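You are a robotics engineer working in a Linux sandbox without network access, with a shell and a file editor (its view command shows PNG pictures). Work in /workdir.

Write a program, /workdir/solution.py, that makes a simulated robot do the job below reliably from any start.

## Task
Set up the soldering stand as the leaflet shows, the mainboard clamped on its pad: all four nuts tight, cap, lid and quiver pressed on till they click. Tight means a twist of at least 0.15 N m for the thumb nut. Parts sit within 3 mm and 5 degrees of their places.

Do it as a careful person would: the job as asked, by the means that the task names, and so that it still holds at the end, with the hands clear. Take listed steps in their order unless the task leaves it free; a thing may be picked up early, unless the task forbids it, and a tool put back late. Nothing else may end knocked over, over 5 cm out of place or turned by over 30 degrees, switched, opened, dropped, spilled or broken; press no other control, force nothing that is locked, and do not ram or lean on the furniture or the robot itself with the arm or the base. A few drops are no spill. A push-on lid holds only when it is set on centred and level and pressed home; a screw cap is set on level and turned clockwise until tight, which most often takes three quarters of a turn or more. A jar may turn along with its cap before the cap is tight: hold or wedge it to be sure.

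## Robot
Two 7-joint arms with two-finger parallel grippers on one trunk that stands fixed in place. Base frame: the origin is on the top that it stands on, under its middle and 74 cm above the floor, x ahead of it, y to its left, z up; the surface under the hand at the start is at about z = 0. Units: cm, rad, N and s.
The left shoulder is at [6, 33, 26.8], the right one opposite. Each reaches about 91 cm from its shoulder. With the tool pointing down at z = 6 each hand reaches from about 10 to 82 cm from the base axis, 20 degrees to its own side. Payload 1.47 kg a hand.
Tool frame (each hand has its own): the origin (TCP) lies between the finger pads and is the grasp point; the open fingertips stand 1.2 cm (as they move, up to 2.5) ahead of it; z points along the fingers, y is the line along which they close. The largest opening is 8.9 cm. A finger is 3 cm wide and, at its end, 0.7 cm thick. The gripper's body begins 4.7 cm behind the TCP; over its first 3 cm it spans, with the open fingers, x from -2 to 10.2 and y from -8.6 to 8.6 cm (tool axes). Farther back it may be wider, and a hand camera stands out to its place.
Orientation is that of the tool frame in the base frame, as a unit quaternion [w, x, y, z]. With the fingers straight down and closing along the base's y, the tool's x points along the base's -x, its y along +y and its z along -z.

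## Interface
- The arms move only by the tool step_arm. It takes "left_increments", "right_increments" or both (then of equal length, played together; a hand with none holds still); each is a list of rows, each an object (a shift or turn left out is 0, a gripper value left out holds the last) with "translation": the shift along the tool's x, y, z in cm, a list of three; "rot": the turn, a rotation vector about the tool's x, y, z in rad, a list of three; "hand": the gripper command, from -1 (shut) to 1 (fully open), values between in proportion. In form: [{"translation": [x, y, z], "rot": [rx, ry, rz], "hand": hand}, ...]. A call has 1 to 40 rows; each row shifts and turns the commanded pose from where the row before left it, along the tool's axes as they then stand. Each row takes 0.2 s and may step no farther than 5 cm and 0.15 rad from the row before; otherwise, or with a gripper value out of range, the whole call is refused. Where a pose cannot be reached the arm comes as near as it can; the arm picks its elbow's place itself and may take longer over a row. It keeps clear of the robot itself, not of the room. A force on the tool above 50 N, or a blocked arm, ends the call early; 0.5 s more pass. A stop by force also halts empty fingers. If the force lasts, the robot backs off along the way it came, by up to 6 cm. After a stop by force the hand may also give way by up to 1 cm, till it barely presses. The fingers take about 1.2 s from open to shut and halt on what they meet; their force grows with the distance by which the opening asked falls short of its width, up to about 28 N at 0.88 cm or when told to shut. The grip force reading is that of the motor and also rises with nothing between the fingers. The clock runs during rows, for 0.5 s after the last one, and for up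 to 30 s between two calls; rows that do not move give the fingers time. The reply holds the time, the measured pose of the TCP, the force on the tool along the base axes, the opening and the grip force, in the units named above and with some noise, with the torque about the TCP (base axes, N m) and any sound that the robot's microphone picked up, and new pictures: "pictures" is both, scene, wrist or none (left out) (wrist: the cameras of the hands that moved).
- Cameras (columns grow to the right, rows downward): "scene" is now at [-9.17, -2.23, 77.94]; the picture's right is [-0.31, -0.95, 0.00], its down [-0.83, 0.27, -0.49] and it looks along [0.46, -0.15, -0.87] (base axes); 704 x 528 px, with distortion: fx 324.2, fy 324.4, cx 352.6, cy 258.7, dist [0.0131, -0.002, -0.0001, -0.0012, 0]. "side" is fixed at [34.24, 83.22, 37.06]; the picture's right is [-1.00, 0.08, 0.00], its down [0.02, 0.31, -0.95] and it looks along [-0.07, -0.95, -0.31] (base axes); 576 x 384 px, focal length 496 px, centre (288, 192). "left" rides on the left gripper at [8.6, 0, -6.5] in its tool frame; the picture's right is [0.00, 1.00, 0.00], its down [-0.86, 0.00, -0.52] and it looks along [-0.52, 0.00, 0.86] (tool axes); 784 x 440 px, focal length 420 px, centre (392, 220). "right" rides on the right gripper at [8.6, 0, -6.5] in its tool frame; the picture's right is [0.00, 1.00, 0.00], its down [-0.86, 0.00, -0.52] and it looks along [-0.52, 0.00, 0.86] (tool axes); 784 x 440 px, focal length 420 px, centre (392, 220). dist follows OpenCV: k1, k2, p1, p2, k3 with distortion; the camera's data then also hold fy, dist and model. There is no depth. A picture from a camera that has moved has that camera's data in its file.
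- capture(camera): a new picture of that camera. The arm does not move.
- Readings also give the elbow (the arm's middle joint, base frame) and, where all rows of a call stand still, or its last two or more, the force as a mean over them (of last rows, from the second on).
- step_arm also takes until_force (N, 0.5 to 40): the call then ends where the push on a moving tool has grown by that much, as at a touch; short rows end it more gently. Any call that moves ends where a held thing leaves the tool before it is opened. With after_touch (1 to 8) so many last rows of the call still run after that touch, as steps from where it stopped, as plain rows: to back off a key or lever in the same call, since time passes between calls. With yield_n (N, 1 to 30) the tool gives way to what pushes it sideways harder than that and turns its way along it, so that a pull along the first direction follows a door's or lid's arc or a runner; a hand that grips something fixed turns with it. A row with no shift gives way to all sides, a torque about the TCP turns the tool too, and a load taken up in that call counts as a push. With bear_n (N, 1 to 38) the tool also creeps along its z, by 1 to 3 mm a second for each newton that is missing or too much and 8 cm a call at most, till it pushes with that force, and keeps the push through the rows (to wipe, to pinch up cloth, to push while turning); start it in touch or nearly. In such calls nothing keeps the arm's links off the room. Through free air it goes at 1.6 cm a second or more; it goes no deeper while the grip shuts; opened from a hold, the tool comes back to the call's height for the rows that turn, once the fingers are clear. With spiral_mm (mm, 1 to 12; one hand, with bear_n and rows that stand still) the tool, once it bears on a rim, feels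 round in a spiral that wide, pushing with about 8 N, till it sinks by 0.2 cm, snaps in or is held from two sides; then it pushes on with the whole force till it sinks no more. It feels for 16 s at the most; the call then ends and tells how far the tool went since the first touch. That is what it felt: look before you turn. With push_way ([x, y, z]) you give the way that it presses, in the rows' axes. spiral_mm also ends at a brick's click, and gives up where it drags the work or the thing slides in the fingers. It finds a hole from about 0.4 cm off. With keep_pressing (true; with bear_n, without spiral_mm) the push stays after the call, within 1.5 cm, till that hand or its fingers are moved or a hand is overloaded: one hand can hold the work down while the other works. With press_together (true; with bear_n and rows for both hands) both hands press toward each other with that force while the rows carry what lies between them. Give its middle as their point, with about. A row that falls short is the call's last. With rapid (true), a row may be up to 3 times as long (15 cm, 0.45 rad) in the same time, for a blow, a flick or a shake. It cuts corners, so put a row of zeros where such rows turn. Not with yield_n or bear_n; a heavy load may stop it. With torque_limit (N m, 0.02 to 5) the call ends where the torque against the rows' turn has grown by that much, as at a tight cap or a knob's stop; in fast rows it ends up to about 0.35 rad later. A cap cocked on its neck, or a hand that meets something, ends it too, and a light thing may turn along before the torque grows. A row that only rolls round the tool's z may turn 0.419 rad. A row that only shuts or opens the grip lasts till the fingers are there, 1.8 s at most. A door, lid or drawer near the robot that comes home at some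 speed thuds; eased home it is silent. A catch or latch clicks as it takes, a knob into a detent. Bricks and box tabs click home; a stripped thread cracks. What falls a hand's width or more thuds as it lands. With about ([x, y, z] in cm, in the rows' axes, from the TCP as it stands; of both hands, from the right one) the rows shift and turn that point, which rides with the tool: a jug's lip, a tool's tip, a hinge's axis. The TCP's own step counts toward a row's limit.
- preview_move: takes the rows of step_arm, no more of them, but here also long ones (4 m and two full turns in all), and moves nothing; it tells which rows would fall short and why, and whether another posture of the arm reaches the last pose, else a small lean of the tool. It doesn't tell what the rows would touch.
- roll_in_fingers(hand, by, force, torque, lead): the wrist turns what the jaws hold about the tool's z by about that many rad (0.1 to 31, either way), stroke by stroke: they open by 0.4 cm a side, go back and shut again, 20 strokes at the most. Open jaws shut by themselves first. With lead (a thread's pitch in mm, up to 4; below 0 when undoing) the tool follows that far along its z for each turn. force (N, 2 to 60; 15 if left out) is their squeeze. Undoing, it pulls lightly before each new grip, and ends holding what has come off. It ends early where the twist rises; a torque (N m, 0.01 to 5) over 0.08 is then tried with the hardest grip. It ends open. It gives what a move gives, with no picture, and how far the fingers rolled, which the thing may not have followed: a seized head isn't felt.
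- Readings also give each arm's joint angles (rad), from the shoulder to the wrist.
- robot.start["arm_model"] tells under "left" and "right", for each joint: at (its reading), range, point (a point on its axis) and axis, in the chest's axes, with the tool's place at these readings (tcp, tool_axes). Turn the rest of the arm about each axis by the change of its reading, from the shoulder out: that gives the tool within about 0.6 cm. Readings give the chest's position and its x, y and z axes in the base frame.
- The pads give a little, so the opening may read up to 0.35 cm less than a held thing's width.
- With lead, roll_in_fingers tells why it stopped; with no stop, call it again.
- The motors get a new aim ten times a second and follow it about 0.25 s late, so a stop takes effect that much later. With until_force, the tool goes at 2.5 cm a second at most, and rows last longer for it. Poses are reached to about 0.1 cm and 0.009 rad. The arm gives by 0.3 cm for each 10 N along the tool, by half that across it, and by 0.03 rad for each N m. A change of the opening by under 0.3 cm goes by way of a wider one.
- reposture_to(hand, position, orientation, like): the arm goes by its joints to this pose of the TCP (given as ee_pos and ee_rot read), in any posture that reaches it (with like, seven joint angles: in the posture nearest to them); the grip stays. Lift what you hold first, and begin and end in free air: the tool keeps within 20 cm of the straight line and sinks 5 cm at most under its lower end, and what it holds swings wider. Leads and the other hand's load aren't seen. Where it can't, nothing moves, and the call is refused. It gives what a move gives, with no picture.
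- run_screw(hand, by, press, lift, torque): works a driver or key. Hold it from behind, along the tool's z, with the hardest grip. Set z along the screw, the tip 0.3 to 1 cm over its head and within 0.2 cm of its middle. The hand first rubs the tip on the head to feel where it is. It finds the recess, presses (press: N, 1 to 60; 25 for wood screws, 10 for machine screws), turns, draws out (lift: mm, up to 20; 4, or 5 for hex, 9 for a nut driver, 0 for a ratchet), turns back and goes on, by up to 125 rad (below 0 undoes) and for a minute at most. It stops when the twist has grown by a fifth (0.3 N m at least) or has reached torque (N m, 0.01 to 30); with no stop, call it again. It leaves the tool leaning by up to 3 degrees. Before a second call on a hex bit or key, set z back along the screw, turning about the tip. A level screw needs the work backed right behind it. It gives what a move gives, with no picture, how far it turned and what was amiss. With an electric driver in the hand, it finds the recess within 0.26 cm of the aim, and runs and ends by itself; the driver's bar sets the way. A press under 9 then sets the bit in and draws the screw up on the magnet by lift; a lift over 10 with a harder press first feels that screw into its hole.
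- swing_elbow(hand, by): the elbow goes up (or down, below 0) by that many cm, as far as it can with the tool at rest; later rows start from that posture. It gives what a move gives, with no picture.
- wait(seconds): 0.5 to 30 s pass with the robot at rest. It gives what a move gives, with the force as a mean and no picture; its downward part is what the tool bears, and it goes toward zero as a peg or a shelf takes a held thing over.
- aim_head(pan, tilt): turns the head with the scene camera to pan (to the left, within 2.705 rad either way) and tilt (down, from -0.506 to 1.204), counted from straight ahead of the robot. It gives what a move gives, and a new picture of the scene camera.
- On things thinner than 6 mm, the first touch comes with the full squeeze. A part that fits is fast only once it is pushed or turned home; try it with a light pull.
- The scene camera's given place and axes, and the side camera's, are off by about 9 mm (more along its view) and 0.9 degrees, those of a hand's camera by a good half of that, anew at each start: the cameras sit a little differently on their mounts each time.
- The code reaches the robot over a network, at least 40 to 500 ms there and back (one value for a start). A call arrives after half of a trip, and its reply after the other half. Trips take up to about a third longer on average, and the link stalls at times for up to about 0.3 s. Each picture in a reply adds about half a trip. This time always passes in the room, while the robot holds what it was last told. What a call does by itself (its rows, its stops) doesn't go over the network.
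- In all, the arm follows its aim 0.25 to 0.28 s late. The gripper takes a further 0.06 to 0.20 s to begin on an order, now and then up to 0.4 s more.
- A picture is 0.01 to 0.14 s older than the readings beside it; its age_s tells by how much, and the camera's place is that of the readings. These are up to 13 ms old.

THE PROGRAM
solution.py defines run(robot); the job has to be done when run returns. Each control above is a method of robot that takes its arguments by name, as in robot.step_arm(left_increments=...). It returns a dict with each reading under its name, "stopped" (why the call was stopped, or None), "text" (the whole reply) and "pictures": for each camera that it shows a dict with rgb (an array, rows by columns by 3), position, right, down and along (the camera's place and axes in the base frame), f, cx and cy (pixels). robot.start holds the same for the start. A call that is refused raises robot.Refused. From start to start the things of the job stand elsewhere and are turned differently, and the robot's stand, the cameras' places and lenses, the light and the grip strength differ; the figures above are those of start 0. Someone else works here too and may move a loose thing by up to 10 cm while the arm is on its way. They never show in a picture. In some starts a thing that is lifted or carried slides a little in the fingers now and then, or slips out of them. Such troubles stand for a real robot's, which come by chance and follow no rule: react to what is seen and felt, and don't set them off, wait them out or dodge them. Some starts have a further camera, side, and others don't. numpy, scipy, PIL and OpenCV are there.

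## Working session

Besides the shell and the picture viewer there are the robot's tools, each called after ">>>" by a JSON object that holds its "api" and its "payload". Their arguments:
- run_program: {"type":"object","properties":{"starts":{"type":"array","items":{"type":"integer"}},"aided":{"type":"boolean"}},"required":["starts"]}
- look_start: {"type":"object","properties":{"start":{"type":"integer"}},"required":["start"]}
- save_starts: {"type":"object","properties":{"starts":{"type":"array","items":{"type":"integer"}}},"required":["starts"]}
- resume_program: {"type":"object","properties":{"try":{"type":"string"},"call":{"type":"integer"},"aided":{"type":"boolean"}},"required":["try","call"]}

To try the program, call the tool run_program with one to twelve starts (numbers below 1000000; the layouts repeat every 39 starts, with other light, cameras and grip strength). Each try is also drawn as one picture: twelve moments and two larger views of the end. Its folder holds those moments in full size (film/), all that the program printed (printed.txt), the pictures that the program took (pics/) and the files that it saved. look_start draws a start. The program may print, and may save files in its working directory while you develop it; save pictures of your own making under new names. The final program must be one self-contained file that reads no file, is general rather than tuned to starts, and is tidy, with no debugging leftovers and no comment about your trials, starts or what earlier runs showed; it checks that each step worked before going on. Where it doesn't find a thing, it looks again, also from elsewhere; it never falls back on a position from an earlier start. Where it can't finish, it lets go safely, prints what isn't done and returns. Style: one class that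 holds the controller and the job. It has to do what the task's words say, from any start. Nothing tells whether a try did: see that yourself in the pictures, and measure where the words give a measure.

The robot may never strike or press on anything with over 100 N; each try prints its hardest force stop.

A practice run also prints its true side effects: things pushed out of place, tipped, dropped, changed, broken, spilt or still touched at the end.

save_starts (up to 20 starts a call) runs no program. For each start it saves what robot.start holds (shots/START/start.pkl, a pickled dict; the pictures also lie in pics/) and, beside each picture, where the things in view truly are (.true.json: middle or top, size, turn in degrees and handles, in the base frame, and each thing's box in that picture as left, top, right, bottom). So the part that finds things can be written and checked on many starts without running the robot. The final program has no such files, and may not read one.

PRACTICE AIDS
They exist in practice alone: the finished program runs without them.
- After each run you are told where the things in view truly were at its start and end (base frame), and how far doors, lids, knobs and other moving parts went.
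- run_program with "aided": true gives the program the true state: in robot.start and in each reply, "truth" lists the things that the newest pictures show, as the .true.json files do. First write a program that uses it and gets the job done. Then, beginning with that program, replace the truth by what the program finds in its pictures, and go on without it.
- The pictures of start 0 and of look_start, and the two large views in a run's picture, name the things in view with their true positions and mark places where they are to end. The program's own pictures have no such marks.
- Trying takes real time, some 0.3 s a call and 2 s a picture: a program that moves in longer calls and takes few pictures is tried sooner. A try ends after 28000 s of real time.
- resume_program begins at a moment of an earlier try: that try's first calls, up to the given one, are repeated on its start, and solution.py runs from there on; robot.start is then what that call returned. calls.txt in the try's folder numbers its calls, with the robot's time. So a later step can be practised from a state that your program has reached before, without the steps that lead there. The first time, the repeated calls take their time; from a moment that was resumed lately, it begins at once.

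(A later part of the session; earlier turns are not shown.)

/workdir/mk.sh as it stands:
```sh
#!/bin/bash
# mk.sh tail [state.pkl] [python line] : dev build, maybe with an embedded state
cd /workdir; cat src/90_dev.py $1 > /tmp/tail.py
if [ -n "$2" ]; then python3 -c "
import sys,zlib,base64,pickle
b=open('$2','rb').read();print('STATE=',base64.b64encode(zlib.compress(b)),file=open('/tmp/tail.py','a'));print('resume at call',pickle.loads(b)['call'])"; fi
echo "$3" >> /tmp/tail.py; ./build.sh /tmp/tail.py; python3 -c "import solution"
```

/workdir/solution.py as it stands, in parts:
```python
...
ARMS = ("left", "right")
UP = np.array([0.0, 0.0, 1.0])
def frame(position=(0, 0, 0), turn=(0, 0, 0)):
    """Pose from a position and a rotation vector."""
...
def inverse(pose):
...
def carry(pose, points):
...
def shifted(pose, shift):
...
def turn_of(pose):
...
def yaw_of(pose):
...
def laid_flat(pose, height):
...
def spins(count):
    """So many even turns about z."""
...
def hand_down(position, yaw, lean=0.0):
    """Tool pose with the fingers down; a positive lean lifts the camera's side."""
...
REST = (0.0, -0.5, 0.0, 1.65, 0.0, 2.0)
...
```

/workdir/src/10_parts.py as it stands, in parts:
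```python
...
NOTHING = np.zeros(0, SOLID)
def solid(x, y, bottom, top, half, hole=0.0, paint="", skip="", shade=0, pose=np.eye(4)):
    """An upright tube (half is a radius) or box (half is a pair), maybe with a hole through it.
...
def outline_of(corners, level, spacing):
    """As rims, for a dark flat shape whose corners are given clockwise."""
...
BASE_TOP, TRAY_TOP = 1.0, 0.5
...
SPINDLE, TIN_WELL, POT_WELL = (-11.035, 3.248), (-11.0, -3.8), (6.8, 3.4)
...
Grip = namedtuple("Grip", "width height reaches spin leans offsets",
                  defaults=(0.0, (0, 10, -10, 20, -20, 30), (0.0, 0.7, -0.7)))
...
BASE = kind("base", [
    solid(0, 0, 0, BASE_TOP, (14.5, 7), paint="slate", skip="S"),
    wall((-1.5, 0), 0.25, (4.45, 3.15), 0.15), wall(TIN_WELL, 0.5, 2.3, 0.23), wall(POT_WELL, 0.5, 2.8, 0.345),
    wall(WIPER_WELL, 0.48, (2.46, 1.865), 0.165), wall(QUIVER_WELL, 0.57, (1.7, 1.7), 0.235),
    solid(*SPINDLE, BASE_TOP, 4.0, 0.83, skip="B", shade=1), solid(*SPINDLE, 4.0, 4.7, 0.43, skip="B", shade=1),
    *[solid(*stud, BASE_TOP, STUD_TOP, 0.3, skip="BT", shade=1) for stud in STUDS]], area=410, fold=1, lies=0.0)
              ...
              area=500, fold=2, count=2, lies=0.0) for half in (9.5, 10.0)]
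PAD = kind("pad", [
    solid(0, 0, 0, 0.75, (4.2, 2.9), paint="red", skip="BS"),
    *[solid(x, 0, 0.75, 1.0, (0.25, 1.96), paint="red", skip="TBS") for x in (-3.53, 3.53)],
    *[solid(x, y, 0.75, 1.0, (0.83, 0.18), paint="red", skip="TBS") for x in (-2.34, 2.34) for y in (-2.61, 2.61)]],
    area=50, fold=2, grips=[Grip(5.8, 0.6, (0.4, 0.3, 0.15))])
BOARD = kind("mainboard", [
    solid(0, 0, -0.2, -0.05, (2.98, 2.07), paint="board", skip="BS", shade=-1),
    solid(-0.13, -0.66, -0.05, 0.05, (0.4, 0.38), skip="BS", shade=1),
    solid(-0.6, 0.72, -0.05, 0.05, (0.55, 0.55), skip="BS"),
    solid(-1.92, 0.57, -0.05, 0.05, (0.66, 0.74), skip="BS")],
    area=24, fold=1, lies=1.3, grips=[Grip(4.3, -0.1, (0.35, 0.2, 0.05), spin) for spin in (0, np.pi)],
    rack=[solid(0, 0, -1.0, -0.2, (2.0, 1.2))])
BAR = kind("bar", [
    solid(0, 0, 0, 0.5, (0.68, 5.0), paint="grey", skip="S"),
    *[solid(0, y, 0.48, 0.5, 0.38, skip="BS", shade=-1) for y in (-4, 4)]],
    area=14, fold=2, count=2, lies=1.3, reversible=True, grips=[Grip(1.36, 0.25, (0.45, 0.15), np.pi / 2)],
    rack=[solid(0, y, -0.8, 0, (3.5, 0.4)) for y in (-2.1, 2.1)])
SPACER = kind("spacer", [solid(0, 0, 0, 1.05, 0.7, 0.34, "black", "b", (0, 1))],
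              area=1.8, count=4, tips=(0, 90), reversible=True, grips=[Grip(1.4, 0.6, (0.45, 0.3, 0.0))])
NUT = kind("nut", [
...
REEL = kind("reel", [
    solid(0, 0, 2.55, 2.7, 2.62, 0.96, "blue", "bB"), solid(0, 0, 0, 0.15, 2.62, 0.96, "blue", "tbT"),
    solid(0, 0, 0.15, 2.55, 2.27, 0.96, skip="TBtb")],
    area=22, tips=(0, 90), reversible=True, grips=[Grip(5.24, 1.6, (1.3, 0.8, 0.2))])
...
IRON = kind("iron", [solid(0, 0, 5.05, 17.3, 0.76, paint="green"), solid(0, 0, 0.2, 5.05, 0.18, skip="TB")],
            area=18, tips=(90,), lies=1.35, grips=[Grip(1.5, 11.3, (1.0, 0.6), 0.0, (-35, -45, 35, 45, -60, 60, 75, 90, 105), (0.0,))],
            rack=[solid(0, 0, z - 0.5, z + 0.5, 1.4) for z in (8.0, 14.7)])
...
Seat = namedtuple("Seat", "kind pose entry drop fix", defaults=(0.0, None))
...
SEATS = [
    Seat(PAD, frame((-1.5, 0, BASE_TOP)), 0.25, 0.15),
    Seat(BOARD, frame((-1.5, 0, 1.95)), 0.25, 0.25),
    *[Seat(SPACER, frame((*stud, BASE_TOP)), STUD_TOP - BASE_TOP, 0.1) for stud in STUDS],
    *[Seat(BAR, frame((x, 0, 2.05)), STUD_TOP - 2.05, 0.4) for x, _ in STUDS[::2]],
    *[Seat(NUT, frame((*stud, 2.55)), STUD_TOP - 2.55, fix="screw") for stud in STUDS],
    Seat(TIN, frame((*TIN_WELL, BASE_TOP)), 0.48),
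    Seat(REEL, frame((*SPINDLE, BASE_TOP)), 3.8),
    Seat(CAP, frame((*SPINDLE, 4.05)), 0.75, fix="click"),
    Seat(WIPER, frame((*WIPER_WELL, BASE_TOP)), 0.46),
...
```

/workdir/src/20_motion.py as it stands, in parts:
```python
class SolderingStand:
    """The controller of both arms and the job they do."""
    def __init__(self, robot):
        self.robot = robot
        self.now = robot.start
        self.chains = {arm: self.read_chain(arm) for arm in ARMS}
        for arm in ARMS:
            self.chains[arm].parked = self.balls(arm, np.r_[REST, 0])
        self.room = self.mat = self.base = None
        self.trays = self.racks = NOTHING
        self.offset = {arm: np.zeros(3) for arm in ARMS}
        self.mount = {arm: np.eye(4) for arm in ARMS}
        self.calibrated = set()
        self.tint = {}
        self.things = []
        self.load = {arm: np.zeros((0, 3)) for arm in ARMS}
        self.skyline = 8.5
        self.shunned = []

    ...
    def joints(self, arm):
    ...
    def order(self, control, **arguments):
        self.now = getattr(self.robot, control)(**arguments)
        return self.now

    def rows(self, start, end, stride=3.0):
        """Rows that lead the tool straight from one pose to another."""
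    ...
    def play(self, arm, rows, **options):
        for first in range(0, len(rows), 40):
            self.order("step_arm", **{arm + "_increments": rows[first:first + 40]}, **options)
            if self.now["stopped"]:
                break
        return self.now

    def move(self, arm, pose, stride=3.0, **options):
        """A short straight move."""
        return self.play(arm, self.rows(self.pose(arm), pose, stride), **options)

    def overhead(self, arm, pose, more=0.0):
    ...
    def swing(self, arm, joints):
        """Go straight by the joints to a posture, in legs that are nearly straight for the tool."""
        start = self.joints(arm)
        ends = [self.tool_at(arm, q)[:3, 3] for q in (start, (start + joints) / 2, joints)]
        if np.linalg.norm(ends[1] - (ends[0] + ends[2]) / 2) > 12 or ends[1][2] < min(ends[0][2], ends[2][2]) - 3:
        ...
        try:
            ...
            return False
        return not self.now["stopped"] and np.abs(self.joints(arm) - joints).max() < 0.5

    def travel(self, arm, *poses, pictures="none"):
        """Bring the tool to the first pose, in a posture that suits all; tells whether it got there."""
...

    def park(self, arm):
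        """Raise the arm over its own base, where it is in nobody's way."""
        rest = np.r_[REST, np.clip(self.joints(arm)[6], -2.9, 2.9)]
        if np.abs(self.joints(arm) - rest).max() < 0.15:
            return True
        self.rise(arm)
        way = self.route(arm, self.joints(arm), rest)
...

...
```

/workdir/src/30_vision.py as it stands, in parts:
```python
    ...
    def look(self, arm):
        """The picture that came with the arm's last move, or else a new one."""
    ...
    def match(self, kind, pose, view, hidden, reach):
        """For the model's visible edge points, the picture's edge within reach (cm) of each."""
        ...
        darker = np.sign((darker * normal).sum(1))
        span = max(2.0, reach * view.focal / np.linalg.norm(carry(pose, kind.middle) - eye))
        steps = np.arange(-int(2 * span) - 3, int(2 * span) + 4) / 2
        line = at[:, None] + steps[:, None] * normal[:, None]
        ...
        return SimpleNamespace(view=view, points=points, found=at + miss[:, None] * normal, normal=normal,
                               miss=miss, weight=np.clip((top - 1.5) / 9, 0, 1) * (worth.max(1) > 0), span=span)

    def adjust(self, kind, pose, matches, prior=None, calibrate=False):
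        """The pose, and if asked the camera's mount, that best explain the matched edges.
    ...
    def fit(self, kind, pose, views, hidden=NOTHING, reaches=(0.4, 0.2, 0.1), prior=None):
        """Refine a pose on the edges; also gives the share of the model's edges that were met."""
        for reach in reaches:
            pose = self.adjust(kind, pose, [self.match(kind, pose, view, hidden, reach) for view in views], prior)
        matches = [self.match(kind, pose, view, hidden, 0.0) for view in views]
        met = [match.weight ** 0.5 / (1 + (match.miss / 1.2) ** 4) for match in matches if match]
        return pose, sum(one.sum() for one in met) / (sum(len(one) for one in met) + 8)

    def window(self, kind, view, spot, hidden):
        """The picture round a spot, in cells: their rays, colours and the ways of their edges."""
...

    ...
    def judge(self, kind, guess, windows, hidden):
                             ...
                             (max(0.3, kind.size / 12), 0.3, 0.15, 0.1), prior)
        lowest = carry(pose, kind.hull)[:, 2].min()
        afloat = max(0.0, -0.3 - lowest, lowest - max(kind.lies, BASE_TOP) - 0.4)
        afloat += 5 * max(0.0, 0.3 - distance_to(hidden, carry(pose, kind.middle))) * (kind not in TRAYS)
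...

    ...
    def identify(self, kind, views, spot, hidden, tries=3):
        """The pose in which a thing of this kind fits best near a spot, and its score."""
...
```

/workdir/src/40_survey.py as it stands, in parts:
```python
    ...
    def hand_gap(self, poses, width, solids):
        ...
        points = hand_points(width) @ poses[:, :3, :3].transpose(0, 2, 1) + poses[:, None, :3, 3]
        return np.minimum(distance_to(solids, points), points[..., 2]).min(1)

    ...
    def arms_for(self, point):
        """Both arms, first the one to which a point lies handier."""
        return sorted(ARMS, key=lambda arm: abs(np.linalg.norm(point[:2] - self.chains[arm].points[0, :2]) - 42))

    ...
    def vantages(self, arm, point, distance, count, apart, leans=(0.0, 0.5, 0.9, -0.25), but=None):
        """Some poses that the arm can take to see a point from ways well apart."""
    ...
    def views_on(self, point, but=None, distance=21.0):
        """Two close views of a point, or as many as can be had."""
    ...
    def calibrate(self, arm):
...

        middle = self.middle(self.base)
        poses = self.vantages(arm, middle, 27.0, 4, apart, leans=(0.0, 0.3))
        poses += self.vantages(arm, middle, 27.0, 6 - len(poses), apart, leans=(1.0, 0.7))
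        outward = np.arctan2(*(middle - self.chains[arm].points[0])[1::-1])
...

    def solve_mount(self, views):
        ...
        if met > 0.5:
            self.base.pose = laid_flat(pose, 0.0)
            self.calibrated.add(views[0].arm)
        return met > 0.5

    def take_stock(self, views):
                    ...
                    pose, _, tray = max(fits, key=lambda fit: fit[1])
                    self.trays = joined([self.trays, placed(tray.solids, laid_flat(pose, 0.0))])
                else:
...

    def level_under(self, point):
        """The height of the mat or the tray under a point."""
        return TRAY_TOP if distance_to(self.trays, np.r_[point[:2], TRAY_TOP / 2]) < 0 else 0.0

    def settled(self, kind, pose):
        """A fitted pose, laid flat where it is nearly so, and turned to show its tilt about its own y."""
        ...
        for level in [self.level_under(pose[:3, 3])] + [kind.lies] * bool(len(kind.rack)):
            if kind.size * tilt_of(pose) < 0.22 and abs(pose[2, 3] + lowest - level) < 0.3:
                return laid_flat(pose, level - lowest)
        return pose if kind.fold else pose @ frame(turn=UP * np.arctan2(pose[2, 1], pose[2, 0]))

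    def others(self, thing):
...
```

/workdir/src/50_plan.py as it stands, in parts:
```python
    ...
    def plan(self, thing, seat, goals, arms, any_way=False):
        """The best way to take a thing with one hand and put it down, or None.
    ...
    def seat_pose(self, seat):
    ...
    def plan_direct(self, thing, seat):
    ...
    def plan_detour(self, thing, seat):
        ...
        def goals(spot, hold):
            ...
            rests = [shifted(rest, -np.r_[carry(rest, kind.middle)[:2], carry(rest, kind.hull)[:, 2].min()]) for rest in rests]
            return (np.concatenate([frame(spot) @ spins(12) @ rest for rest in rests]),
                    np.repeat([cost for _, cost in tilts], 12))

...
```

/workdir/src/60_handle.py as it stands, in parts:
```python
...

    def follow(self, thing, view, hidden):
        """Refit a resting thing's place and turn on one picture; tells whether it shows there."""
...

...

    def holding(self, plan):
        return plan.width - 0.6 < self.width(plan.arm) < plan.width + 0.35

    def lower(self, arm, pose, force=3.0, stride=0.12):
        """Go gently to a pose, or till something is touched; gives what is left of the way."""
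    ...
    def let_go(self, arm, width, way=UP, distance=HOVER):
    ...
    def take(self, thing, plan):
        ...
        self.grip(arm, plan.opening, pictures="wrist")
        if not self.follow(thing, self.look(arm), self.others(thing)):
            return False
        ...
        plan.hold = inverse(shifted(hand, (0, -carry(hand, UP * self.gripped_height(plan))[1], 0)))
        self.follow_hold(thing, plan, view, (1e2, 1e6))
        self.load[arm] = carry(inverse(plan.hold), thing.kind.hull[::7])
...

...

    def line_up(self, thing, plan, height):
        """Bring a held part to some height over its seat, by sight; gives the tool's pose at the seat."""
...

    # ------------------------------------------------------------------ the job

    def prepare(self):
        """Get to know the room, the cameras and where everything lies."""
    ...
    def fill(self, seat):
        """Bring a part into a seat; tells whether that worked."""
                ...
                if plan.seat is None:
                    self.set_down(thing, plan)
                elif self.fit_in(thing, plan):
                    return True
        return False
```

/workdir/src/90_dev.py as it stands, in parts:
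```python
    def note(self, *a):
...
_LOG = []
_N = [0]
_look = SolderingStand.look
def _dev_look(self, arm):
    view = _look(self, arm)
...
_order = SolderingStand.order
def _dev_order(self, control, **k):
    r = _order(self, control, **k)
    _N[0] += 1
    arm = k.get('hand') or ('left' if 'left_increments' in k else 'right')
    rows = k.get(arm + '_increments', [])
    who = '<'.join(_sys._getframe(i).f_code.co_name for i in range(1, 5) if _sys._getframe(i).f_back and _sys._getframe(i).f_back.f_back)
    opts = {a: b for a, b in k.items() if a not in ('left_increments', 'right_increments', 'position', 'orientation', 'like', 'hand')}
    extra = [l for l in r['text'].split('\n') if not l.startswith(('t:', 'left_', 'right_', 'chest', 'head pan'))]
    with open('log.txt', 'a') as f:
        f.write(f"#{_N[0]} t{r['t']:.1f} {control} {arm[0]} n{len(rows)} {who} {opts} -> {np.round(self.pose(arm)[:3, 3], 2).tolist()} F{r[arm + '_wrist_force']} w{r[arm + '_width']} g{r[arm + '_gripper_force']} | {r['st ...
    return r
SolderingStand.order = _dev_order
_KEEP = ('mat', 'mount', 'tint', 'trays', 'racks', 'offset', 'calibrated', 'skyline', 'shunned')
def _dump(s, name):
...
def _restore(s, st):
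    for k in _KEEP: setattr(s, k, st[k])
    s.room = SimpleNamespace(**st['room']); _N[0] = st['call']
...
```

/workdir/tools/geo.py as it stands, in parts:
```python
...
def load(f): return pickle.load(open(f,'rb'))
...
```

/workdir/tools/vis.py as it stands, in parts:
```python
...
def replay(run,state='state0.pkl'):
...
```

View /workdir/view/a.png

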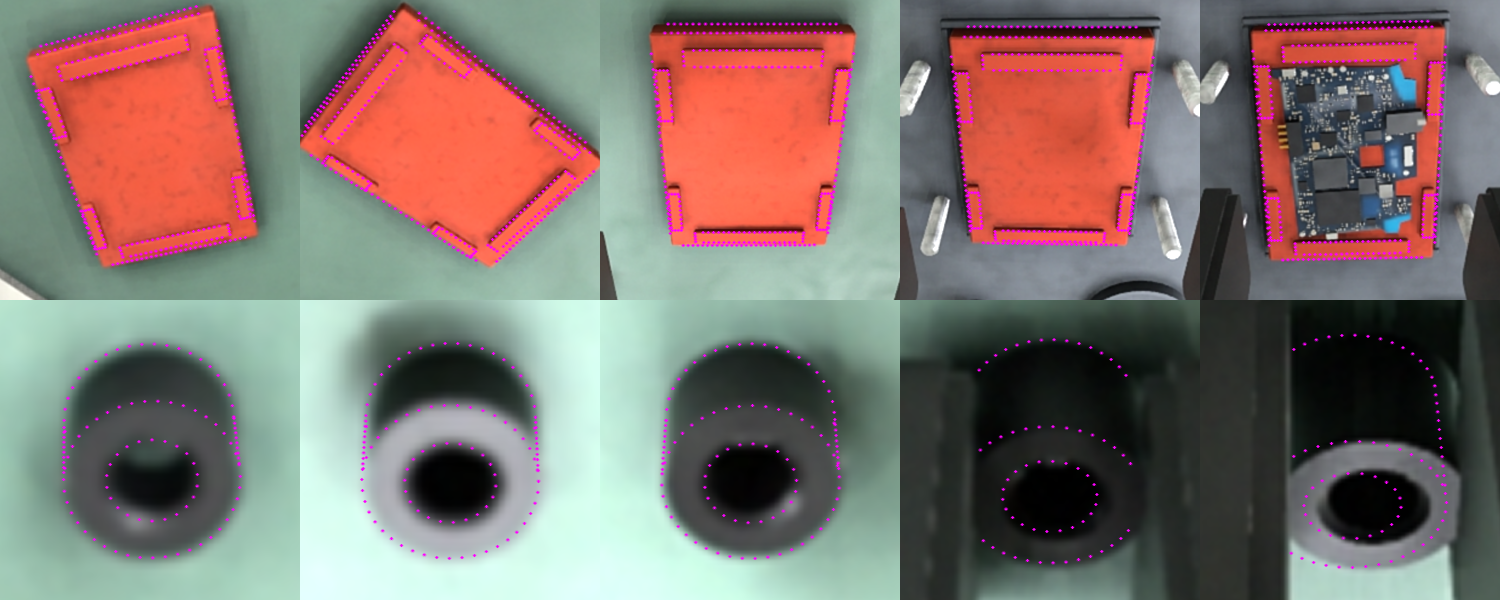

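```bash
cd /workdir && python3 - <<'E'
p='src/10_parts.py';s=open(p).read()
a=s.index('PAD = kind(');b=s.index('BAR = kind(')
s=s[:a]+'''PAD = kind("pad", [
    solid(0, 0, 0, 0.73, (4.19, 2.9), paint="red", skip="S"),
    *[solid(x, 0, 0.73, 0.98, (0.255, 1.96), paint="red", skip="TBS") for x in (-3.52, 3.52)],
    *[solid(x, y, 0.73, 0.98, (0.85, 0.19), paint="red", skip="TBS") for x in (-2.31, 2.31) for y in (-2.6, 2.6)]],
    area=50, fold=2, grips=[Grip(5.8, 0.6, (0.3, 0.15))])
BOARD_EDGE = [(-3.06, 2.07), (2.8, 1.97), (2.79, 2.23), (3.14, 2.23), (2.89, -1.64), (2.46, -1.8), (2.4, -2.13),
              (-1.0, -2.09), (-1.11, -1.37), (-1.68, -1.37), (-1.72, -1.85), (-2.64, -1.83), (-2.72, -1.42),
              (-3.12, -1.37), (-3.1, -0.92), (-2.96, -0.85)]
BOARD = kind("mainboard", [
    solid(0, 0, -0.22, -0.12, (2.95, 2.0), paint="board", skip="TBS"),
    solid(-0.136, -0.66, -0.12, -0.118, (0.376, 0.376), skip="BS", shade=1),
    solid(-0.6, 0.71, -0.12, 0.03, (0.556, 0.565), skip="BS"), solid(-1.92, 0.58, -0.12, 0.035, (0.655, 0.765), skip="BS"),
    solid(1.1, -1.74, -0.12, 0.21, (0.35, 0.575), skip="BS"), solid(0.79, 1.73, -0.12, 0.175, (0.6, 0.235), skip="BS")],
    area=24, fold=1, lies=1.3, grips=[Grip(4.3, -0.1, (0.35, 0.2), spin) for spin in (0, np.pi)],
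    rack=[solid(0, 0, -1.0, -0.22, (2.0, 1.2))], drawn=[outline_of(BOARD_EDGE, -0.12, 0.25)])
'''+s[b:]
s=s.replace('solid(0, 0, 0, 1.05, 0.7, 0.34, "black"','solid(0, 0, 0, 1.045, 0.695, 0.355, "black"').replace("grips=[Grip(1.4, 0.6, (0.45, 0.3, 0.0))]","grips=[Grip(1.4, 0.6, (0.3, 0.45, 0.0), offsets=(0.0, 0.9, -0.9))]")
s=s.replace("Seat(PAD, frame((-1.5, 0, BASE_TOP)), 0.25, 0.15)","Seat(PAD, frame((-1.5, 0, BASE_TOP)), 0.25, 0.05)").replace("frame((-1.5, 0, 1.95)), 0.25, 0.25","frame((-1.5, 0, 1.97)), 0.25, 0.25")
s=s.replace("Grip(1.4, 0.6, (0.3, 0.45, 0.0)","Grip(1.4, 0.6, (0.3, 0.0)")
s=s.replace("Seat(REEL, frame((*SPINDLE, BASE_TOP)), 3.8)","Seat(REEL, frame((*SPINDLE, BASE_TOP)), 3.7)").replace("frame((*SPINDLE, 4.05)), 0.75","frame((*SPINDLE, 4.0)), 0.7")
open(p,'w').write(s)

p='src/20_motion.py';s=open(p).read()
s=s.replace("        self.skyline = 8.5\n","        self.aim = {}\n        self.level, self.skyline = 0.0, 8.5\n")
s=s.replace('''        self.now = getattr(self.robot, control)(**arguments)
''','''        self.now = getattr(self.robot, control)(**arguments)
        if self.now["stopped"] or "bear_n" in arguments or "torque" in arguments:
            self.aim = {}
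''')
s=s.replace('''        """A short straight move."""
        return self.play(arm, self.rows(self.pose(arm), pose, stride), **options)
''','''        """A short straight move, counted from the pose that the arm was last told where that is known."""
        start = self.aim.get(arm, self.pose(arm))
        self.aim[arm] = pose
        self.play(arm, self.rows(start, pose, stride), **options)
        if np.linalg.norm((self.pose(arm) - pose)[:3, 3]) > 0.6:
            self.aim = {}
        return self.now
''')
s=s.replace('''        return not self.now["stopped"] and np.abs(self.joints(arm) - joints).max() < 0.5
''','''        if self.now["stopped"]:
            return False
        self.aim[arm] = shifted(pose, self.offset[arm])
        return np.abs(self.joints(arm) - joints).max() < 0.5
''')
s=s.replace('''    def park(self, arm):
        """Raise the arm over its own base, where it is in nobody's way."""
        rest = np.r_[REST, np.clip(self.joints(arm)[6], -2.9, 2.9)]
        if np.abs(self.joints(arm) - rest).max() < 0.15:
            return True
''','''    def parked(self, arm):
        return np.abs(self.joints(arm)[:6] - REST).max() < 0.15

    def park(self, arm):
        """Raise the arm over its own base, where it is in nobody's way."""
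        if self.parked(arm):
            return True
        rest = np.r_[REST, np.clip(self.joints(arm)[6], -2.9, 2.9)]
''')
open(p,'w').write(s)

p='src/30_vision.py';s=open(p).read()
s=s.replace('''miss=miss, weight=np.clip((top - 1.5) / 9, 0, 1) * (worth.max(1) > 0), span=span)''','''miss=miss, weight=np.clip((top - 1.5) / 9, 0, 1) * (worth.max(1) > 0), span=span,
                               slack=max(1.2, 0.05 * scale))''')
s=s.replace('''        span = max(2.0, reach * view.focal / np.linalg.norm(carry(pose, kind.middle) - eye))
''','''        scale = view.focal / np.median(np.linalg.norm(carry(pose, points) - eye, axis=1))
        span = max(2.0, max(reach, 0.07) * scale)
''')
s=s.replace("(match.miss / 1.2) ** 4","(match.miss / match.slack) ** 4")
s=s.replace('''        for reach in reaches:
            pose = self.adjust(kind, pose, [self.match(kind, pose, view, hidden, reach) for view in views], prior)
''','''        for reach in reaches:
            moved = self.adjust(kind, pose, [self.match(kind, pose, view, hidden, reach) for view in views], prior)
            pose = moved if kind.fold else moved @ frame(turn=-UP * yaw_of(inverse(pose) @ moved))
''')
s=s.replace('''    def window(self, kind''','''    def refit(self, kind, view, hidden, prior, nudges):
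        """The best fit on one picture, begun from the prior's pose with each of some nudges along its axes."""
        expected, axes, _ = prior
        middle, best = carry(expected, kind.middle), (expected, -1.0)
        for *shift, turn in [(0, 0, 0, 0), *nudges]:
            start = frame(middle + axes[:3, :3] @ shift, axes[:3, 2] * turn) @ shifted(expected, -middle)
            pose, met = self.fit(kind, start, [view], hidden, (0.25, 0.15, 0.1, 0.07), prior)
            best = (pose, met) if met > best[1] + 0.03 else best
            if best[1] > 0.68:
                break
        return best

    def window(self, kind''')
s=s.replace("lowest = carry(pose, kind.hull)[:, 2].min()\n        afloat","lowest = carry(pose, kind.hull)[:, 2].min() - self.level\n        afloat")
open(p,'w').write(s)

p='src/40_survey.py';s=open(p).read()
s=s.replace("points[..., 2]).min(1)","points[..., 2] - self.level).min(1)")
s=s.replace('''key=lambda arm: abs(np.linalg.norm(point[:2] - self.chains[arm].points[0, :2]) - 42))''','''key=lambda arm: 7 * self.parked(arm)
                      + abs(np.linalg.norm(point[:2] - self.chains[arm].points[0, :2]) - 40))''')
s=s.replace('''            self.base.pose = laid_flat(pose, 0.0)
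''','''            self.level = (pose[2, 3] + self.level * len(self.calibrated)) / (1 + len(self.calibrated))
            self.base.pose = laid_flat(pose, self.level)
''')
s=s.replace("laid_flat(pose, 0.0))","laid_flat(pose, self.level))")
s=s.replace("abs(pose[2, 3] + lowest - level) < 0.3:\n                return laid_flat(pose, level - lowest)","abs(pose[2, 3] + lowest - level - self.level) < 0.25:\n                return laid_flat(pose, self.level + level - lowest)")
s=s.replace("np.r_[point[:2], TRAY_TOP / 2]","np.r_[point[:2], self.level + TRAY_TOP / 2]")
s=s.replace("self.vantages(arm, middle, 27.0, 4,","self.vantages(arm, middle, 23.0, 4,").replace("self.vantages(arm, middle, 27.0, 6 -","self.vantages(arm, middle, 25.0, 6 -")
open(p,'w').write(s)

p='src/50_plan.py';s=open(p).read()
s=s.replace("frame(spot) @ spins(12)","frame(spot + self.level * UP) @ spins(12)")
open(p,'w').write(s)

p='src/60_handle.py';s=open(p).read()
a=s.index('    def follow(self');b=s.index('    def holding(')
s=s[:a]+'''    def follow(self, thing, view):
        """Refit a resting thing's place and turn on one picture; tells whether it shows there."""
        kind = thing.kind
        weights = np.array([0, 0, 1e3 if kind is BASE else 1e5, 1e7, 1e7, 0])
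        nudges = [(0.3 * x, 0.3 * y, 0, 0) for x, y in ((1, 0), (-1, 0), (0, 1), (0, -1))]
        pose, met = self.refit(kind, view, self.others(thing), (thing.pose, np.eye(4), weights), nudges)
        self.note("follow", kind.name, (pose - thing.pose)[:3, 3].round(3), round(yaw_of(pose @ inverse(thing.pose)), 4), round(met, 2))
        if met > 0.42:
            thing.pose = pose
        return met > 0.42

    def follow_hold(self, thing, plan, view, fresh=False):
        """Refit how a part sits between the fingers: freshly gripped it is still at the height where it lay."""
        kind, expected = thing.kind, view.tool @ inverse(plan.hold)
        if fresh:
            weights = np.array([1e2, 2e3, 1e5, 1e5, 2e4, 1e3])
            nudges = [(0, y, 0, turn) for y in (0, 0.2, -0.2) for turn in (0, 0.06, -0.06) if kind.fold]
            nudges += [(0.3, 0, 0, 0), (-0.3, 0, 0, 0)]
        else:
            weights = np.array([3e3, 2e3, 3e3, 1e5, 2e4, 1e3])
            nudges = [(0, 0, 0.35, 0), (0.35, 0, 0, 0), (-0.35, 0, 0, 0), (0, 0, 0.7, 0)]
        pose, met = self.refit(kind, view, NOTHING, (expected, view.tool, weights), nudges)
        change = inverse(view.tool) @ pose @ inverse(expected) @ view.tool
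        self.note("hold", kind.name, carry(inverse(view.tool) @ pose, kind.middle).round(2), 'change', (carry(inverse(view.tool) @ pose, kind.middle) - carry(inverse(plan.hold), kind.middle)).round(3), turn_of(change).round(3), round(met, 2))
        if met > 0.35:
            plan.hold = inverse(pose) @ view.tool
        thing.pose = view.tool @ inverse(plan.hold)
        return met > 0.35

'''+s[b:]
s=s.replace("self.follow(thing, self.look(arm), self.others(thing))","self.follow(thing, self.look(arm))").replace("self.follow_hold(thing, plan, view, (1e2, 1e6))","self.follow_hold(thing, plan, view, fresh=True)\n        plan.pick = self.pose(arm)")
a=s.index('    def line_up(');b=s.index('    # ------------------------------------------------------------------ the job')
s=s[:a]+'''    def line_up(self, thing, plan):
        """Bring a held part close over its seat, by sight; gives the tool's pose at the seat, or None."""
        arm, end = plan.arm, inverse(self.base.pose) @ plan.end
        view = self.look(arm)
        self.follow_hold(thing, plan, view)
        if not self.follow(self.base, view):
            return None
        plan.end = self.base.pose @ end
        put, way = plan.end @ plan.hold, self.seat_pose(plan.seat)[:3, 2]
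        self.move(arm, shifted(put, way * (plan.seat.entry + 0.9)), 0.3)
        for height in (0.6, 0.3):
            self.note("over", (self.pose(arm) - put)[:3, 3].round(3))
            self.aim = {}
            self.move(arm, shifted(put, way * (plan.seat.entry + height)), 0.15)
        self.note("over", (self.pose(arm) - put)[:3, 3].round(3))
        return put

    def sink(self, arm, way, distance, force, stride=0.12):
        """Go gently against a way for some distance, or till the hand meets a force."""
        self.aim = {}
        self.move(arm, shifted(self.pose(arm), -way * distance), stride, until_force=force)

    def feel_in(self, arm, way, force, radius):
        self.play(arm, [{}] * 3, bear_n=force, spiral_mm=radius, push_way=(-way @ self.pose(arm)[:3, :3]).tolist())

    def fit_in(self, thing, plan):
        """Carry a held part to its seat, put it in and fasten it."""
        arm, seat = plan.arm, plan.seat
        put, way = plan.end @ plan.hold, self.seat_pose(seat)[:3, 2]
        if not self.travel(arm, shifted(put, way * (seat.entry + 1.5)), put, pictures="wrist") or not self.holding(plan):
            return False
        put = self.line_up(thing, plan)
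        if put is None:
            return False

        def left():
            self.note("   left", (self.pose(arm) - put)[:3, 3].round(3), self.now[arm + "_wrist_force"], str(self.now["stopped"])[26:80])
            return (self.pose(arm) - put)[:3, 3] @ way

        self.sink(arm, way, seat.entry + 0.6, 3.0)
        if left() > max(seat.drop + 0.12, seat.entry - (0.85 if thing.kind is REEL else 0.4)):
            self.feel_in(arm, way, 8.0, 3.5)
            self.note("spiral")
        if left() > seat.drop + 0.12 and seat.fix is None:
            self.sink(arm, way, left() + 0.3, 10.0)
            left()
        if seat.fix == "screw":
            self.look(arm)
            for by in (6.3, 12.6, 31.0, 31.0):
                self.order("roll_in_fingers", hand=arm, by=by, force=15.0, torque=0.2, lead=1.0)
                self.note("rolled", by, (self.pose(arm) - put)[:3, 3].round(3), self.now["stopped"], {k: v for k, v in self.now.items() if not k.startswith(('left_', 'right_', 'chest', 'head', 'text'))})
                self.look(arm)
                if 'tight' in str(self.now["stopped"]):
                    break
        if seat.fix == "click":
            for force in (12.0, 20.0, 30.0):
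                self.sink(arm, way, 1.6, force, 0.08)
                left()
                self.note("pressed", force, {k: v for k, v in self.now.items() if not k.startswith(('left_', 'right_', 'chest', 'head', 'text', 'stopped'))})
                self.follow_hold(thing, plan, self.look(arm))
                if any('click' in reply for reply in _TEXTS[-2:]):
                    break
        if thing.kind is IRON:
            self.skyline = 19.5
        self.let_go(arm, plan.width + 0.8, way if thing.kind is not IRON else -self.pose(arm)[:3, 2])
        thing.pose, thing.seat = plan.end, seat
        self.follow(thing, self.look(arm))
        return True

    def set_down(self, thing, plan, put):
        """Carry a held part to a pose of the tool at which it stands on the bench, and leave it there."""
        if not self.travel(plan.arm, shifted(put, UP * 1.2), put) or not self.holding(plan):
            return False
        self.lower(plan.arm, shifted(put, UP * -0.2), 2.0)
        thing.pose = self.pose(plan.arm) @ inverse(plan.hold)
        self.let_go(plan.arm, plan.width + 0.8)
        return True

'''+s[b:]
s=s.replace('''                    self.set_down(thing, plan)
                elif self.fit_in(thing, plan):
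                    return True
''','''                    self.set_down(thing, plan, plan.end @ plan.hold)
                elif self.fit_in(thing, plan):
                    return True
                if self.holding(plan):
                    self.set_down(thing, plan, plan.pick)
''')
open(p,'w').write(s)
p='src/90_dev.py';s=open(p).read()
s=s.replace("    _N[0] += 1\n","    _N[0] += 1; _TEXTS.append(r['text'])\n").replace("_N = [0]\n","_N = [0]\n_TEXTS = []\n")
s=s.replace("('t:', 'left_', 'right_', 'chest', 'head pan'))]","('t:', 'left_', 'right_', 'chest', 'head pan', 'stopped in', 'left joints', 'right joints'))]")
s=s.replace("for i in range(1, 5) if","for i in range(1, 4) if").replace("'<'.join(_sys._getframe(i).f_code.co_name for i in range(1, 4) if _sys._getframe(i).f_back and _sys._getframe(i).f_back.f_back)","'<'.join(n for n in _stack() if n not in ('play', 'move', '_dev_order', '_stack', '<genexpr>', '<listcomp>', '_dev_look'))[:28]")
s=s.replace("def _dev_order(","def _stack():\n    import traceback\n    return [f.name for f in traceback.extract_stack()][::-1]\ndef _dev_order(")
s=s.replace("'like', 'hand')}","'like', 'hand', 'push_way', 'pictures')}").replace("{r['stopped']} |","{str(r['stopped']).split('; the commanded')[0].replace('stopped in ', '').replace('the force on the tool changed by as much as was asked', 'TOUCH')} |").replace("'skyline', 'shunned')","'skyline', 'shunned', 'level')").replace("for k in _KEEP: setattr(s, k, st[k])","for k in _KEEP: setattr(s, k, st.get(k, 0.07))")
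s+='''def _which(robot, starts):
    return min(starts, key=lambda n: np.abs(np.subtract(starts[n], robot.start['left_ee_pos'] + robot.start['right_ee_pos'])).sum())
'''
open(p,'w').write(s)
E
cat > ex5.py <<'E'
def stiction(s):
    arm='left';p0=hand_down(s.base.pose[:3,3]+(0,1,9),-.7);s.travel(arm,p0)
    def rec(tag):
        e=s.pose(arm)@inverse(s.aim[arm]);print(tag,(s.aim[arm]-p0)[:3,3].round(2),'err',(s.pose(arm)-s.aim[arm])[:3,3].round(2),(turn_of(e)*1000).round().astype(int),(1000*(s.joints(arm)-q0)).round().astype(int))
    q0=s.joints(arm);rec('start')
    for ax in np.eye(3):
        for k in [*range(1,8),*range(6,-1,-1)]:
            s.move(arm,shifted(p0,ax*.05*k));rec('step')
    rng=np.random.default_rng(1)
    for trial in range(6):
        p=shifted(p0,rng.normal(size=3)*1.5);s.move(arm,p);rec('plain')
        pts=[(.35*(1-k/10)*np.array([np.cos(2.1*k),np.sin(2.1*k),0])) for k in range(11)];rows=[];prev=np.zeros(3)
        for q in pts: rows.append({'translation':((q-prev)@p[:3,:3]).tolist()});prev=q
        s.play(arm,rows);rec('  dither')
        s.order('wait',seconds=1.5);rec('  wait')
        for k in range(3): s.move(arm,shifted(p,(0,0,-.3*(k+1))),.1);rec('  down')
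def run(robot):
    s=SolderingStand(robot);n=_which(robot,STARTS)
    try:
        s.prepare()
        if n==2: stiction(s)
        for k in {1:range(12),0:range(12,20),3:range(12,20),2:(2,3,6,8,9)}[n]:
            seat=SEATS[k];_dump(s,f'state{k}.pkl'); s.tag=f'{k} {seat.kind.name}'; s.note('=====',s.tag)
            if not s.fill(seat): s.note('FAILED'); break
        _dump(s,f'state{k+1}.pkl')
        s.views_on(s.middle(s.base),distance=30.)
        for a in ARMS: s.park(a)
    finally: print(' '*3000)
E
cat > tools/starts.py <<'E'
import pickle,sys
print('STARTS=',{n:(lambda d:list(d['left_ee_pos'])+list(d['right_ee_pos']))(pickle.load(open(f'/workdir/shots/{n}/start.pkl','rb'))) for n in map(int,sys.argv[1:])})
E
sed -i "s/if 'tight' in str(self.now\[\"stopped\"\]):/if 'twist' in _TEXTS[-2] or 'tight' in _TEXTS[-2]:/" src/60_handle.py
./mk.sh ex5.py "" "$(python3 tools/starts.py 0 1 2 3)"; tail -1 solution.py
cat > /tmp/t.py <<'E'
import sys; sys.path.insert(0,'tools')
from vis import *
s,L,view=replay('010','state1.pkl');s.note=print
P,poses,s.mount=load('/tmp/b.pkl');s.level=.07
V=lambda c:[view(i) for i,l in enumerate(L) if l['call']==c][0]
b=[t for t in s.things if t.kind is BOARD][0]
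b.pose,sc=s.identify(BOARD,[V(123),V(125)],s.middle(b),s.others(b),5);print(b.pose[:3,3],np.degrees(turn_of(b.pose)),sc);b.pose=s.settled(BOARD,b.pose)
s.follow(b,V(130));v=V(133);plan=SimpleNamespace(hold=inverse(b.pose)@v.tool);t=time.time();s.follow_hold(b,plan,v,True);print(time.time()-t)
for c in (137,138,139): s.follow_hold(b,plan,V(c));s.follow(s.base,V(c))
print(s.plan_direct(b,SEATS[1]).cost)
E
python3 /tmp/t.py
```

```text
STARTS= {0: [46.26, 0.54, 25.59, 43.77, -43.83, 29.71], 1: [37.29, 11.95, 31.2, 39.4, -24.3, 30.25], 2: [39.0, 3.46, 30.31, 40.54, -49.64, 25.9], 3: [36.78, 13.48, 33.67, 42.88, -17.43, 25.59]}
[27.62 20.67  1.53] [  0.55   0.12 -89.98] 0.7281435834054121
follow mainboard [ 0.05 -0.03  0.  ] -0.0028 0.84
hold mainboard [-0.86 -0.01  2.34] change [-0.11 -0.19 -0.  ] [ 0.   -0.   -0.07] 0.74
0.08569502830505371
hold mainboard [-0.86 -0.04  2.34] change [-0.   -0.03 -0.  ] [-0.  0. -0.] 0.75
follow base [ 0.02 -0.04  0.06] -0.0034 0.84
hold mainboard [-0.86 -0.05  2.35] change [-0.   -0.01  0.01] [ 0.    0.01 -0.  ] 0.65
follow base [-0.02  0.01 -0.01] -0.0001 0.83
hold mainboard [-0.87 -0.06  2.35] change [-0. -0.  0.] [0. 0. 0.] 0.65
follow base [0.02 0.01 0.01] 0.0001 0.84
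1.0581892077180899
```

>>> {"api": "run_program", "payload": {"starts": [1,0,2,3]}}

```text
start 1: the program ran to its end; ended at 264 s after 111 calls; force stops 0; side effects: none; picture: runs/011_start1/film.png
truly, at the start (base frame, cm): soldering stand base middle [33.3, -2.0, 2.4], turned -90.0 degrees; small heat pad middle [27.6, 42.9, 0.5], turned 148.0 degrees; customer mainboard middle [27.6, 20.7, 1.5], turned -90.0 degrees; black spacer middle [47.3, 2.3, 0.5], turned 14.0 degrees; black spacer middle [50.7, -1.2, 0.5], turned 64.0 degrees; black spacer middle [13.9, 7.4, 0.5], turned -171.0 degrees; black spacer middle [19.1, 30.7, 0.5], turned -11.0 degrees; clamp bar middle [44.2, 25.5, 1.6], turned 0.0 degrees; clamp bar middle [48.8, 25.5, 1.6], turned 0.0 degrees; large solder reel middle [47.7, -13.4, 1.4], turned -116.0 degrees; sealed rosin tin middle [12.2, -23.4, 0.9], turned -112.0 degrees; brass wool pot middle [22.9, -22.7, 1.9], turned -76.0 degrees; tip wiper middle [57.5, -31.8, 0.7], turned 56.0 degrees; cordless iron middle [36.7, -37.3, 2.1], turned -90.0 degrees; thumb nut middle [33.4, 19.6, 1.2], turned -60.0 degrees; thumb nut middle [27.9, 31.5, 1.2], turned 161.0 degrees
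truly, at the end (base frame, cm): soldering stand base middle [33.3, -2.0, 2.4], turned -90.0 degrees; small heat pad middle [33.3, -0.5, 1.5], turned 90.0 degrees; customer mainboard middle [29.6, 20.9, 1.3], turned -70.0 degrees; black spacer middle [47.3, 2.3, 0.5], turned 14.0 degrees; black spacer middle [50.7, -1.2, 0.5], turned 64.0 degrees; black spacer middle [13.9, 7.4, 0.5], turned -171.0 degrees; black spacer middle [19.1, 30.7, 0.5], turned -11.0 degrees; clamp bar middle [44.2, 25.5, 1.6], turned 0.0 degrees; clamp bar middle [48.8, 25.5, 1.6], turned 0.0 degrees; large solder reel middle [47.7, -13.4, 1.4], turned -116.0 degrees; sealed rosin tin middle [12.2, -23.4, 0.9], turned -112.0 degrees; brass wool pot middle [22.9, -22.7, 1.9], turned -76.0 degrees; tip wiper middle [57.5, -31.8, 0.7], turned 56.0 degrees; cordless iron middle [36.7, -37.3, 2.1], turned -90.0 degrees; thumb nut middle [33.6, 19.6, 1.2], turned -55.0 degrees; thumb nut middle [27.9, 31.5, 1.2], turned 161.0 degrees

start 0: the program ran to its end; ended at 755 s after 333 calls; force stops 1, the hardest at 59 N; side effects: none; picture: runs/011_start0/film.png
truly, at the start (base frame, cm): soldering stand base middle [33.3, -17.0, 2.4], turned -90.0 degrees; small heat pad middle [24.7, 29.1, 0.5], turned 136.0 degrees; customer mainboard middle [27.6, 5.7, 1.5], turned -90.0 degrees; black spacer middle [10.5, -9.6, 0.5], turned -41.0 degrees; black spacer middle [15.9, 6.8, 0.5], turned 5.0 degrees; black spacer middle [36.2, 21.5, 0.5], turned 85.0 degrees; black spacer middle [30.5, 14.3, 1.0], turned -20.0 degrees; clamp bar middle [44.2, 10.5, 1.6], turned 0.0 degrees; clamp bar middle [48.8, 10.5, 1.6], turned 0.0 degrees; large solder reel middle [45.3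, -37.2, 1.9], turned -95.0 degrees; sealed rosin tin middle [26.2, -40.1, 1.4], turned 110.0 degrees; brass wool pot middle [17.2, -10.6, 1.4], turned -174.0 degrees; tip wiper middle [17.4, -27.2, 0.7], turned -122.0 degrees; cordless iron middle [36.7, -52.3, 2.1], turned -90.0 degrees; thumb nut middle [35.9, 29.1, 0.7], turned 8.0 degrees; thumb nut middle [34.8, 9.2, 1.2], turned 146.0 degrees
truly, at the end (base frame, cm): soldering stand base middle [33.1, -17.1, 2.4], turned -91.0 degrees; small heat pad middle [24.7, 29.1, 0.5], turned 136.0 degrees; customer mainboard middle [27.6, 5.7, 1.5], turned -90.0 degrees; black spacer middle [10.5, -9.6, 0.5], turned -41.0 degrees; black spacer middle [15.9, 6.8, 0.5], turned 5.0 degrees; black spacer middle [36.2, 21.5, 0.5], turned 85.0 degrees; black spacer middle [30.5, 14.3, 1.0], turned -20.0 degrees; clamp bar middle [44.2, 10.5, 1.6], turned 0.0 degrees; clamp bar middle [48.8, 10.5, 1.6], turned 0.0 degrees; large solder reel middle [36.4, -6.0, 2.4], turned -28.0 degrees; sealed rosin tin middle [29.4, -6.1, 1.9], turned 170.0 degrees; brass wool pot middle [36.4, -23.9, 2.4], turned 140.0 degrees; tip wiper middle [29.0, -24.0, 1.7], turned 88.0 degrees; cordless iron middle [37.0, -52.2, 2.0], turned -90.0 degrees; thumb nut middle [35.9, 29.1, 0.7], turned 8.0 degrees; thumb nut middle [34.8, 9.2, 1.2], turned 146.0 degrees

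start 2: the program ran to its end; ended at 873 s after 277 calls; force stops 0; side effects: none; picture: runs/011_start2/film.png
truly, at the start (base frame, cm): soldering stand base middle [28.3, -17.0, 2.4], turned -90.0 degrees; small heat pad middle [15.3, 22.8, 0.8], turned -88.0 degrees; customer mainboard middle [11.9, 5.4, 1.5], turned -93.0 degrees; black spacer middle [14.6, -15.4, 0.5], turned -134.0 degrees; black spacer middle [48.0, 17.2, 0.5], turned -95.0 degrees; black spacer middle [44.1, -13.3, 0.5], turned 81.0 degrees; black spacer middle [38.8, -10.7, 0.5], turned -24.0 degrees; clamp bar middle [28.8, 9.4, 1.6], turned -3.0 degrees; clamp bar middle [33.4, 9.1, 1.6], turned -3.0 degrees; large solder reel middle [27.8, -64.4, 1.4], turned 68.0 degrees; sealed rosin tin middle [44.0, -38.4, 1.4], turned 66.0 degrees; brass wool pot middle [28.5, -42.9, 1.9], turned 177.0 degrees; tip wiper middle [17.8, -35.2, 1.1], turned -170.0 degrees; cordless iron middle [31.7, -52.3, 2.1], turned -90.0 degrees; thumb nut middle [40.2, 11.8, 0.7], turned 165.0 degrees; thumb nut middle [32.9, 23.2, 0.7], turned 20.0 degrees
truly, at the end (base frame, cm): soldering stand base middle [28.2, -17.0, 2.4], turned -90.0 degrees; small heat pad middle [15.3, 22.8, 0.8], turned -88.0 degrees; customer mainboard middle [11.9, 5.4, 1.5], turned -93.0 degrees; black spacer middle [14.6, -15.4, 0.5], turned -134.0 degrees; black spacer middle [24.2, -12.8, 1.5], turned -152.0 degrees; black spacer middle [32.3, -12.8, 1.5], turned -23.0 degrees; black spacer middle [38.8, -10.7, 0.5], turned -24.0 degrees; clamp bar middle [28.8, 9.3, 1.6], turned -3.0 degrees; clamp bar middle [28.2, -12.8, 2.3], turned -90.0 degrees; large solder reel middle [27.8, -64.4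, 1.4], turned 68.0 degrees; sealed rosin tin middle [44.0, -38.4, 1.4], turned 66.0 degrees; brass wool pot middle [28.5, -42.9, 1.9], turned 177.0 degrees; tip wiper middle [17.8, -35.2, 1.1], turned -170.0 degrees; cordless iron middle [31.7, -52.3, 2.1], turned -90.0 degrees; thumb nut middle [32.2, -12.7, 3.2], turned 127.0 degrees; thumb nut middle [32.9, 23.2, 0.7], turned 20.0 degrees

start 3: the program ran to its end; ended at 623 s after 309 calls; force stops 0; side effects: none; picture: runs/011_start3/film.png
truly, at the start (base frame, cm): soldering stand base middle [33.3, -2.0, 2.4], turned -90.0 degrees; small heat pad middle [25.0, 33.3, 1.0], turned -54.0 degrees; customer mainboard middle [27.6, 20.7, 1.5], turned -90.0 degrees; black spacer middle [45.6, 12.5, 0.5], turned -38.0 degrees; black spacer middle [49.4, -0.5, 0.5], turned 5.0 degrees; black spacer middle [58.9, 29.9, 0.5], turned -107.0 degrees; black spacer middle [43.3, 39.4, 0.5], turned 16.0 degrees; clamp bar middle [44.2, 25.5, 1.6], turned 0.0 degrees; clamp bar middle [48.8, 25.5, 1.6], turned 0.0 degrees; large solder reel middle [32.6, -23.6, 1.9], turned -36.0 degrees; sealed rosin tin middle [45.3, -29.7, 1.4], turned -34.0 degrees; brass wool pot middle [53.9, -28.9, 1.4], turned -162.0 degrees; tip wiper middle [40.6, -23.3, 1.2], turned 166.0 degrees; cordless iron middle [36.7, -37.3, 2.1], turned -90.0 degrees; thumb nut middle [20.2, 4.0, 0.7], turned -148.0 degrees; thumb nut middle [32.9, 20.4, 1.2], turned -13.0 degrees
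truly, at the end (base frame, cm): soldering stand base middle [33.3, -2.0, 2.4], turned -90.0 degrees; small heat pad middle [25.0, 33.3, 1.0], turned -54.0 degrees; customer mainboard middle [27.6, 20.7, 1.5], turned -90.0 degrees; black spacer middle [45.6, 12.5, 0.5], turned -38.0 degrees; black spacer middle [49.4, -0.5, 0.5], turned 5.0 degrees; black spacer middle [58.9, 29.9, 0.5], turned -107.0 degrees; black spacer middle [43.3, 39.4, 0.5], turned 16.0 degrees; clamp bar middle [44.2, 25.5, 1.6], turned 0.0 degrees; clamp bar middle [48.8, 25.5, 1.6], turned 0.0 degrees; large solder reel middle [36.6, 9.1, 2.4], turned 9.0 degrees; sealed rosin tin middle [29.6, 9.1, 1.9], turned 26.0 degrees; brass wool pot middle [36.8, -8.8, 2.4], turned 39.0 degrees; tip wiper middle [29.3, -9.0, 1.7], turned -90.0 degrees; cordless iron middle [36.7, -37.3, 2.0], turned -90.0 degrees; thumb nut middle [20.2, 4.0, 0.7], turned -148.0 degrees; thumb nut middle [32.9, 20.4, 1.2], turned -13.0 degrees
```

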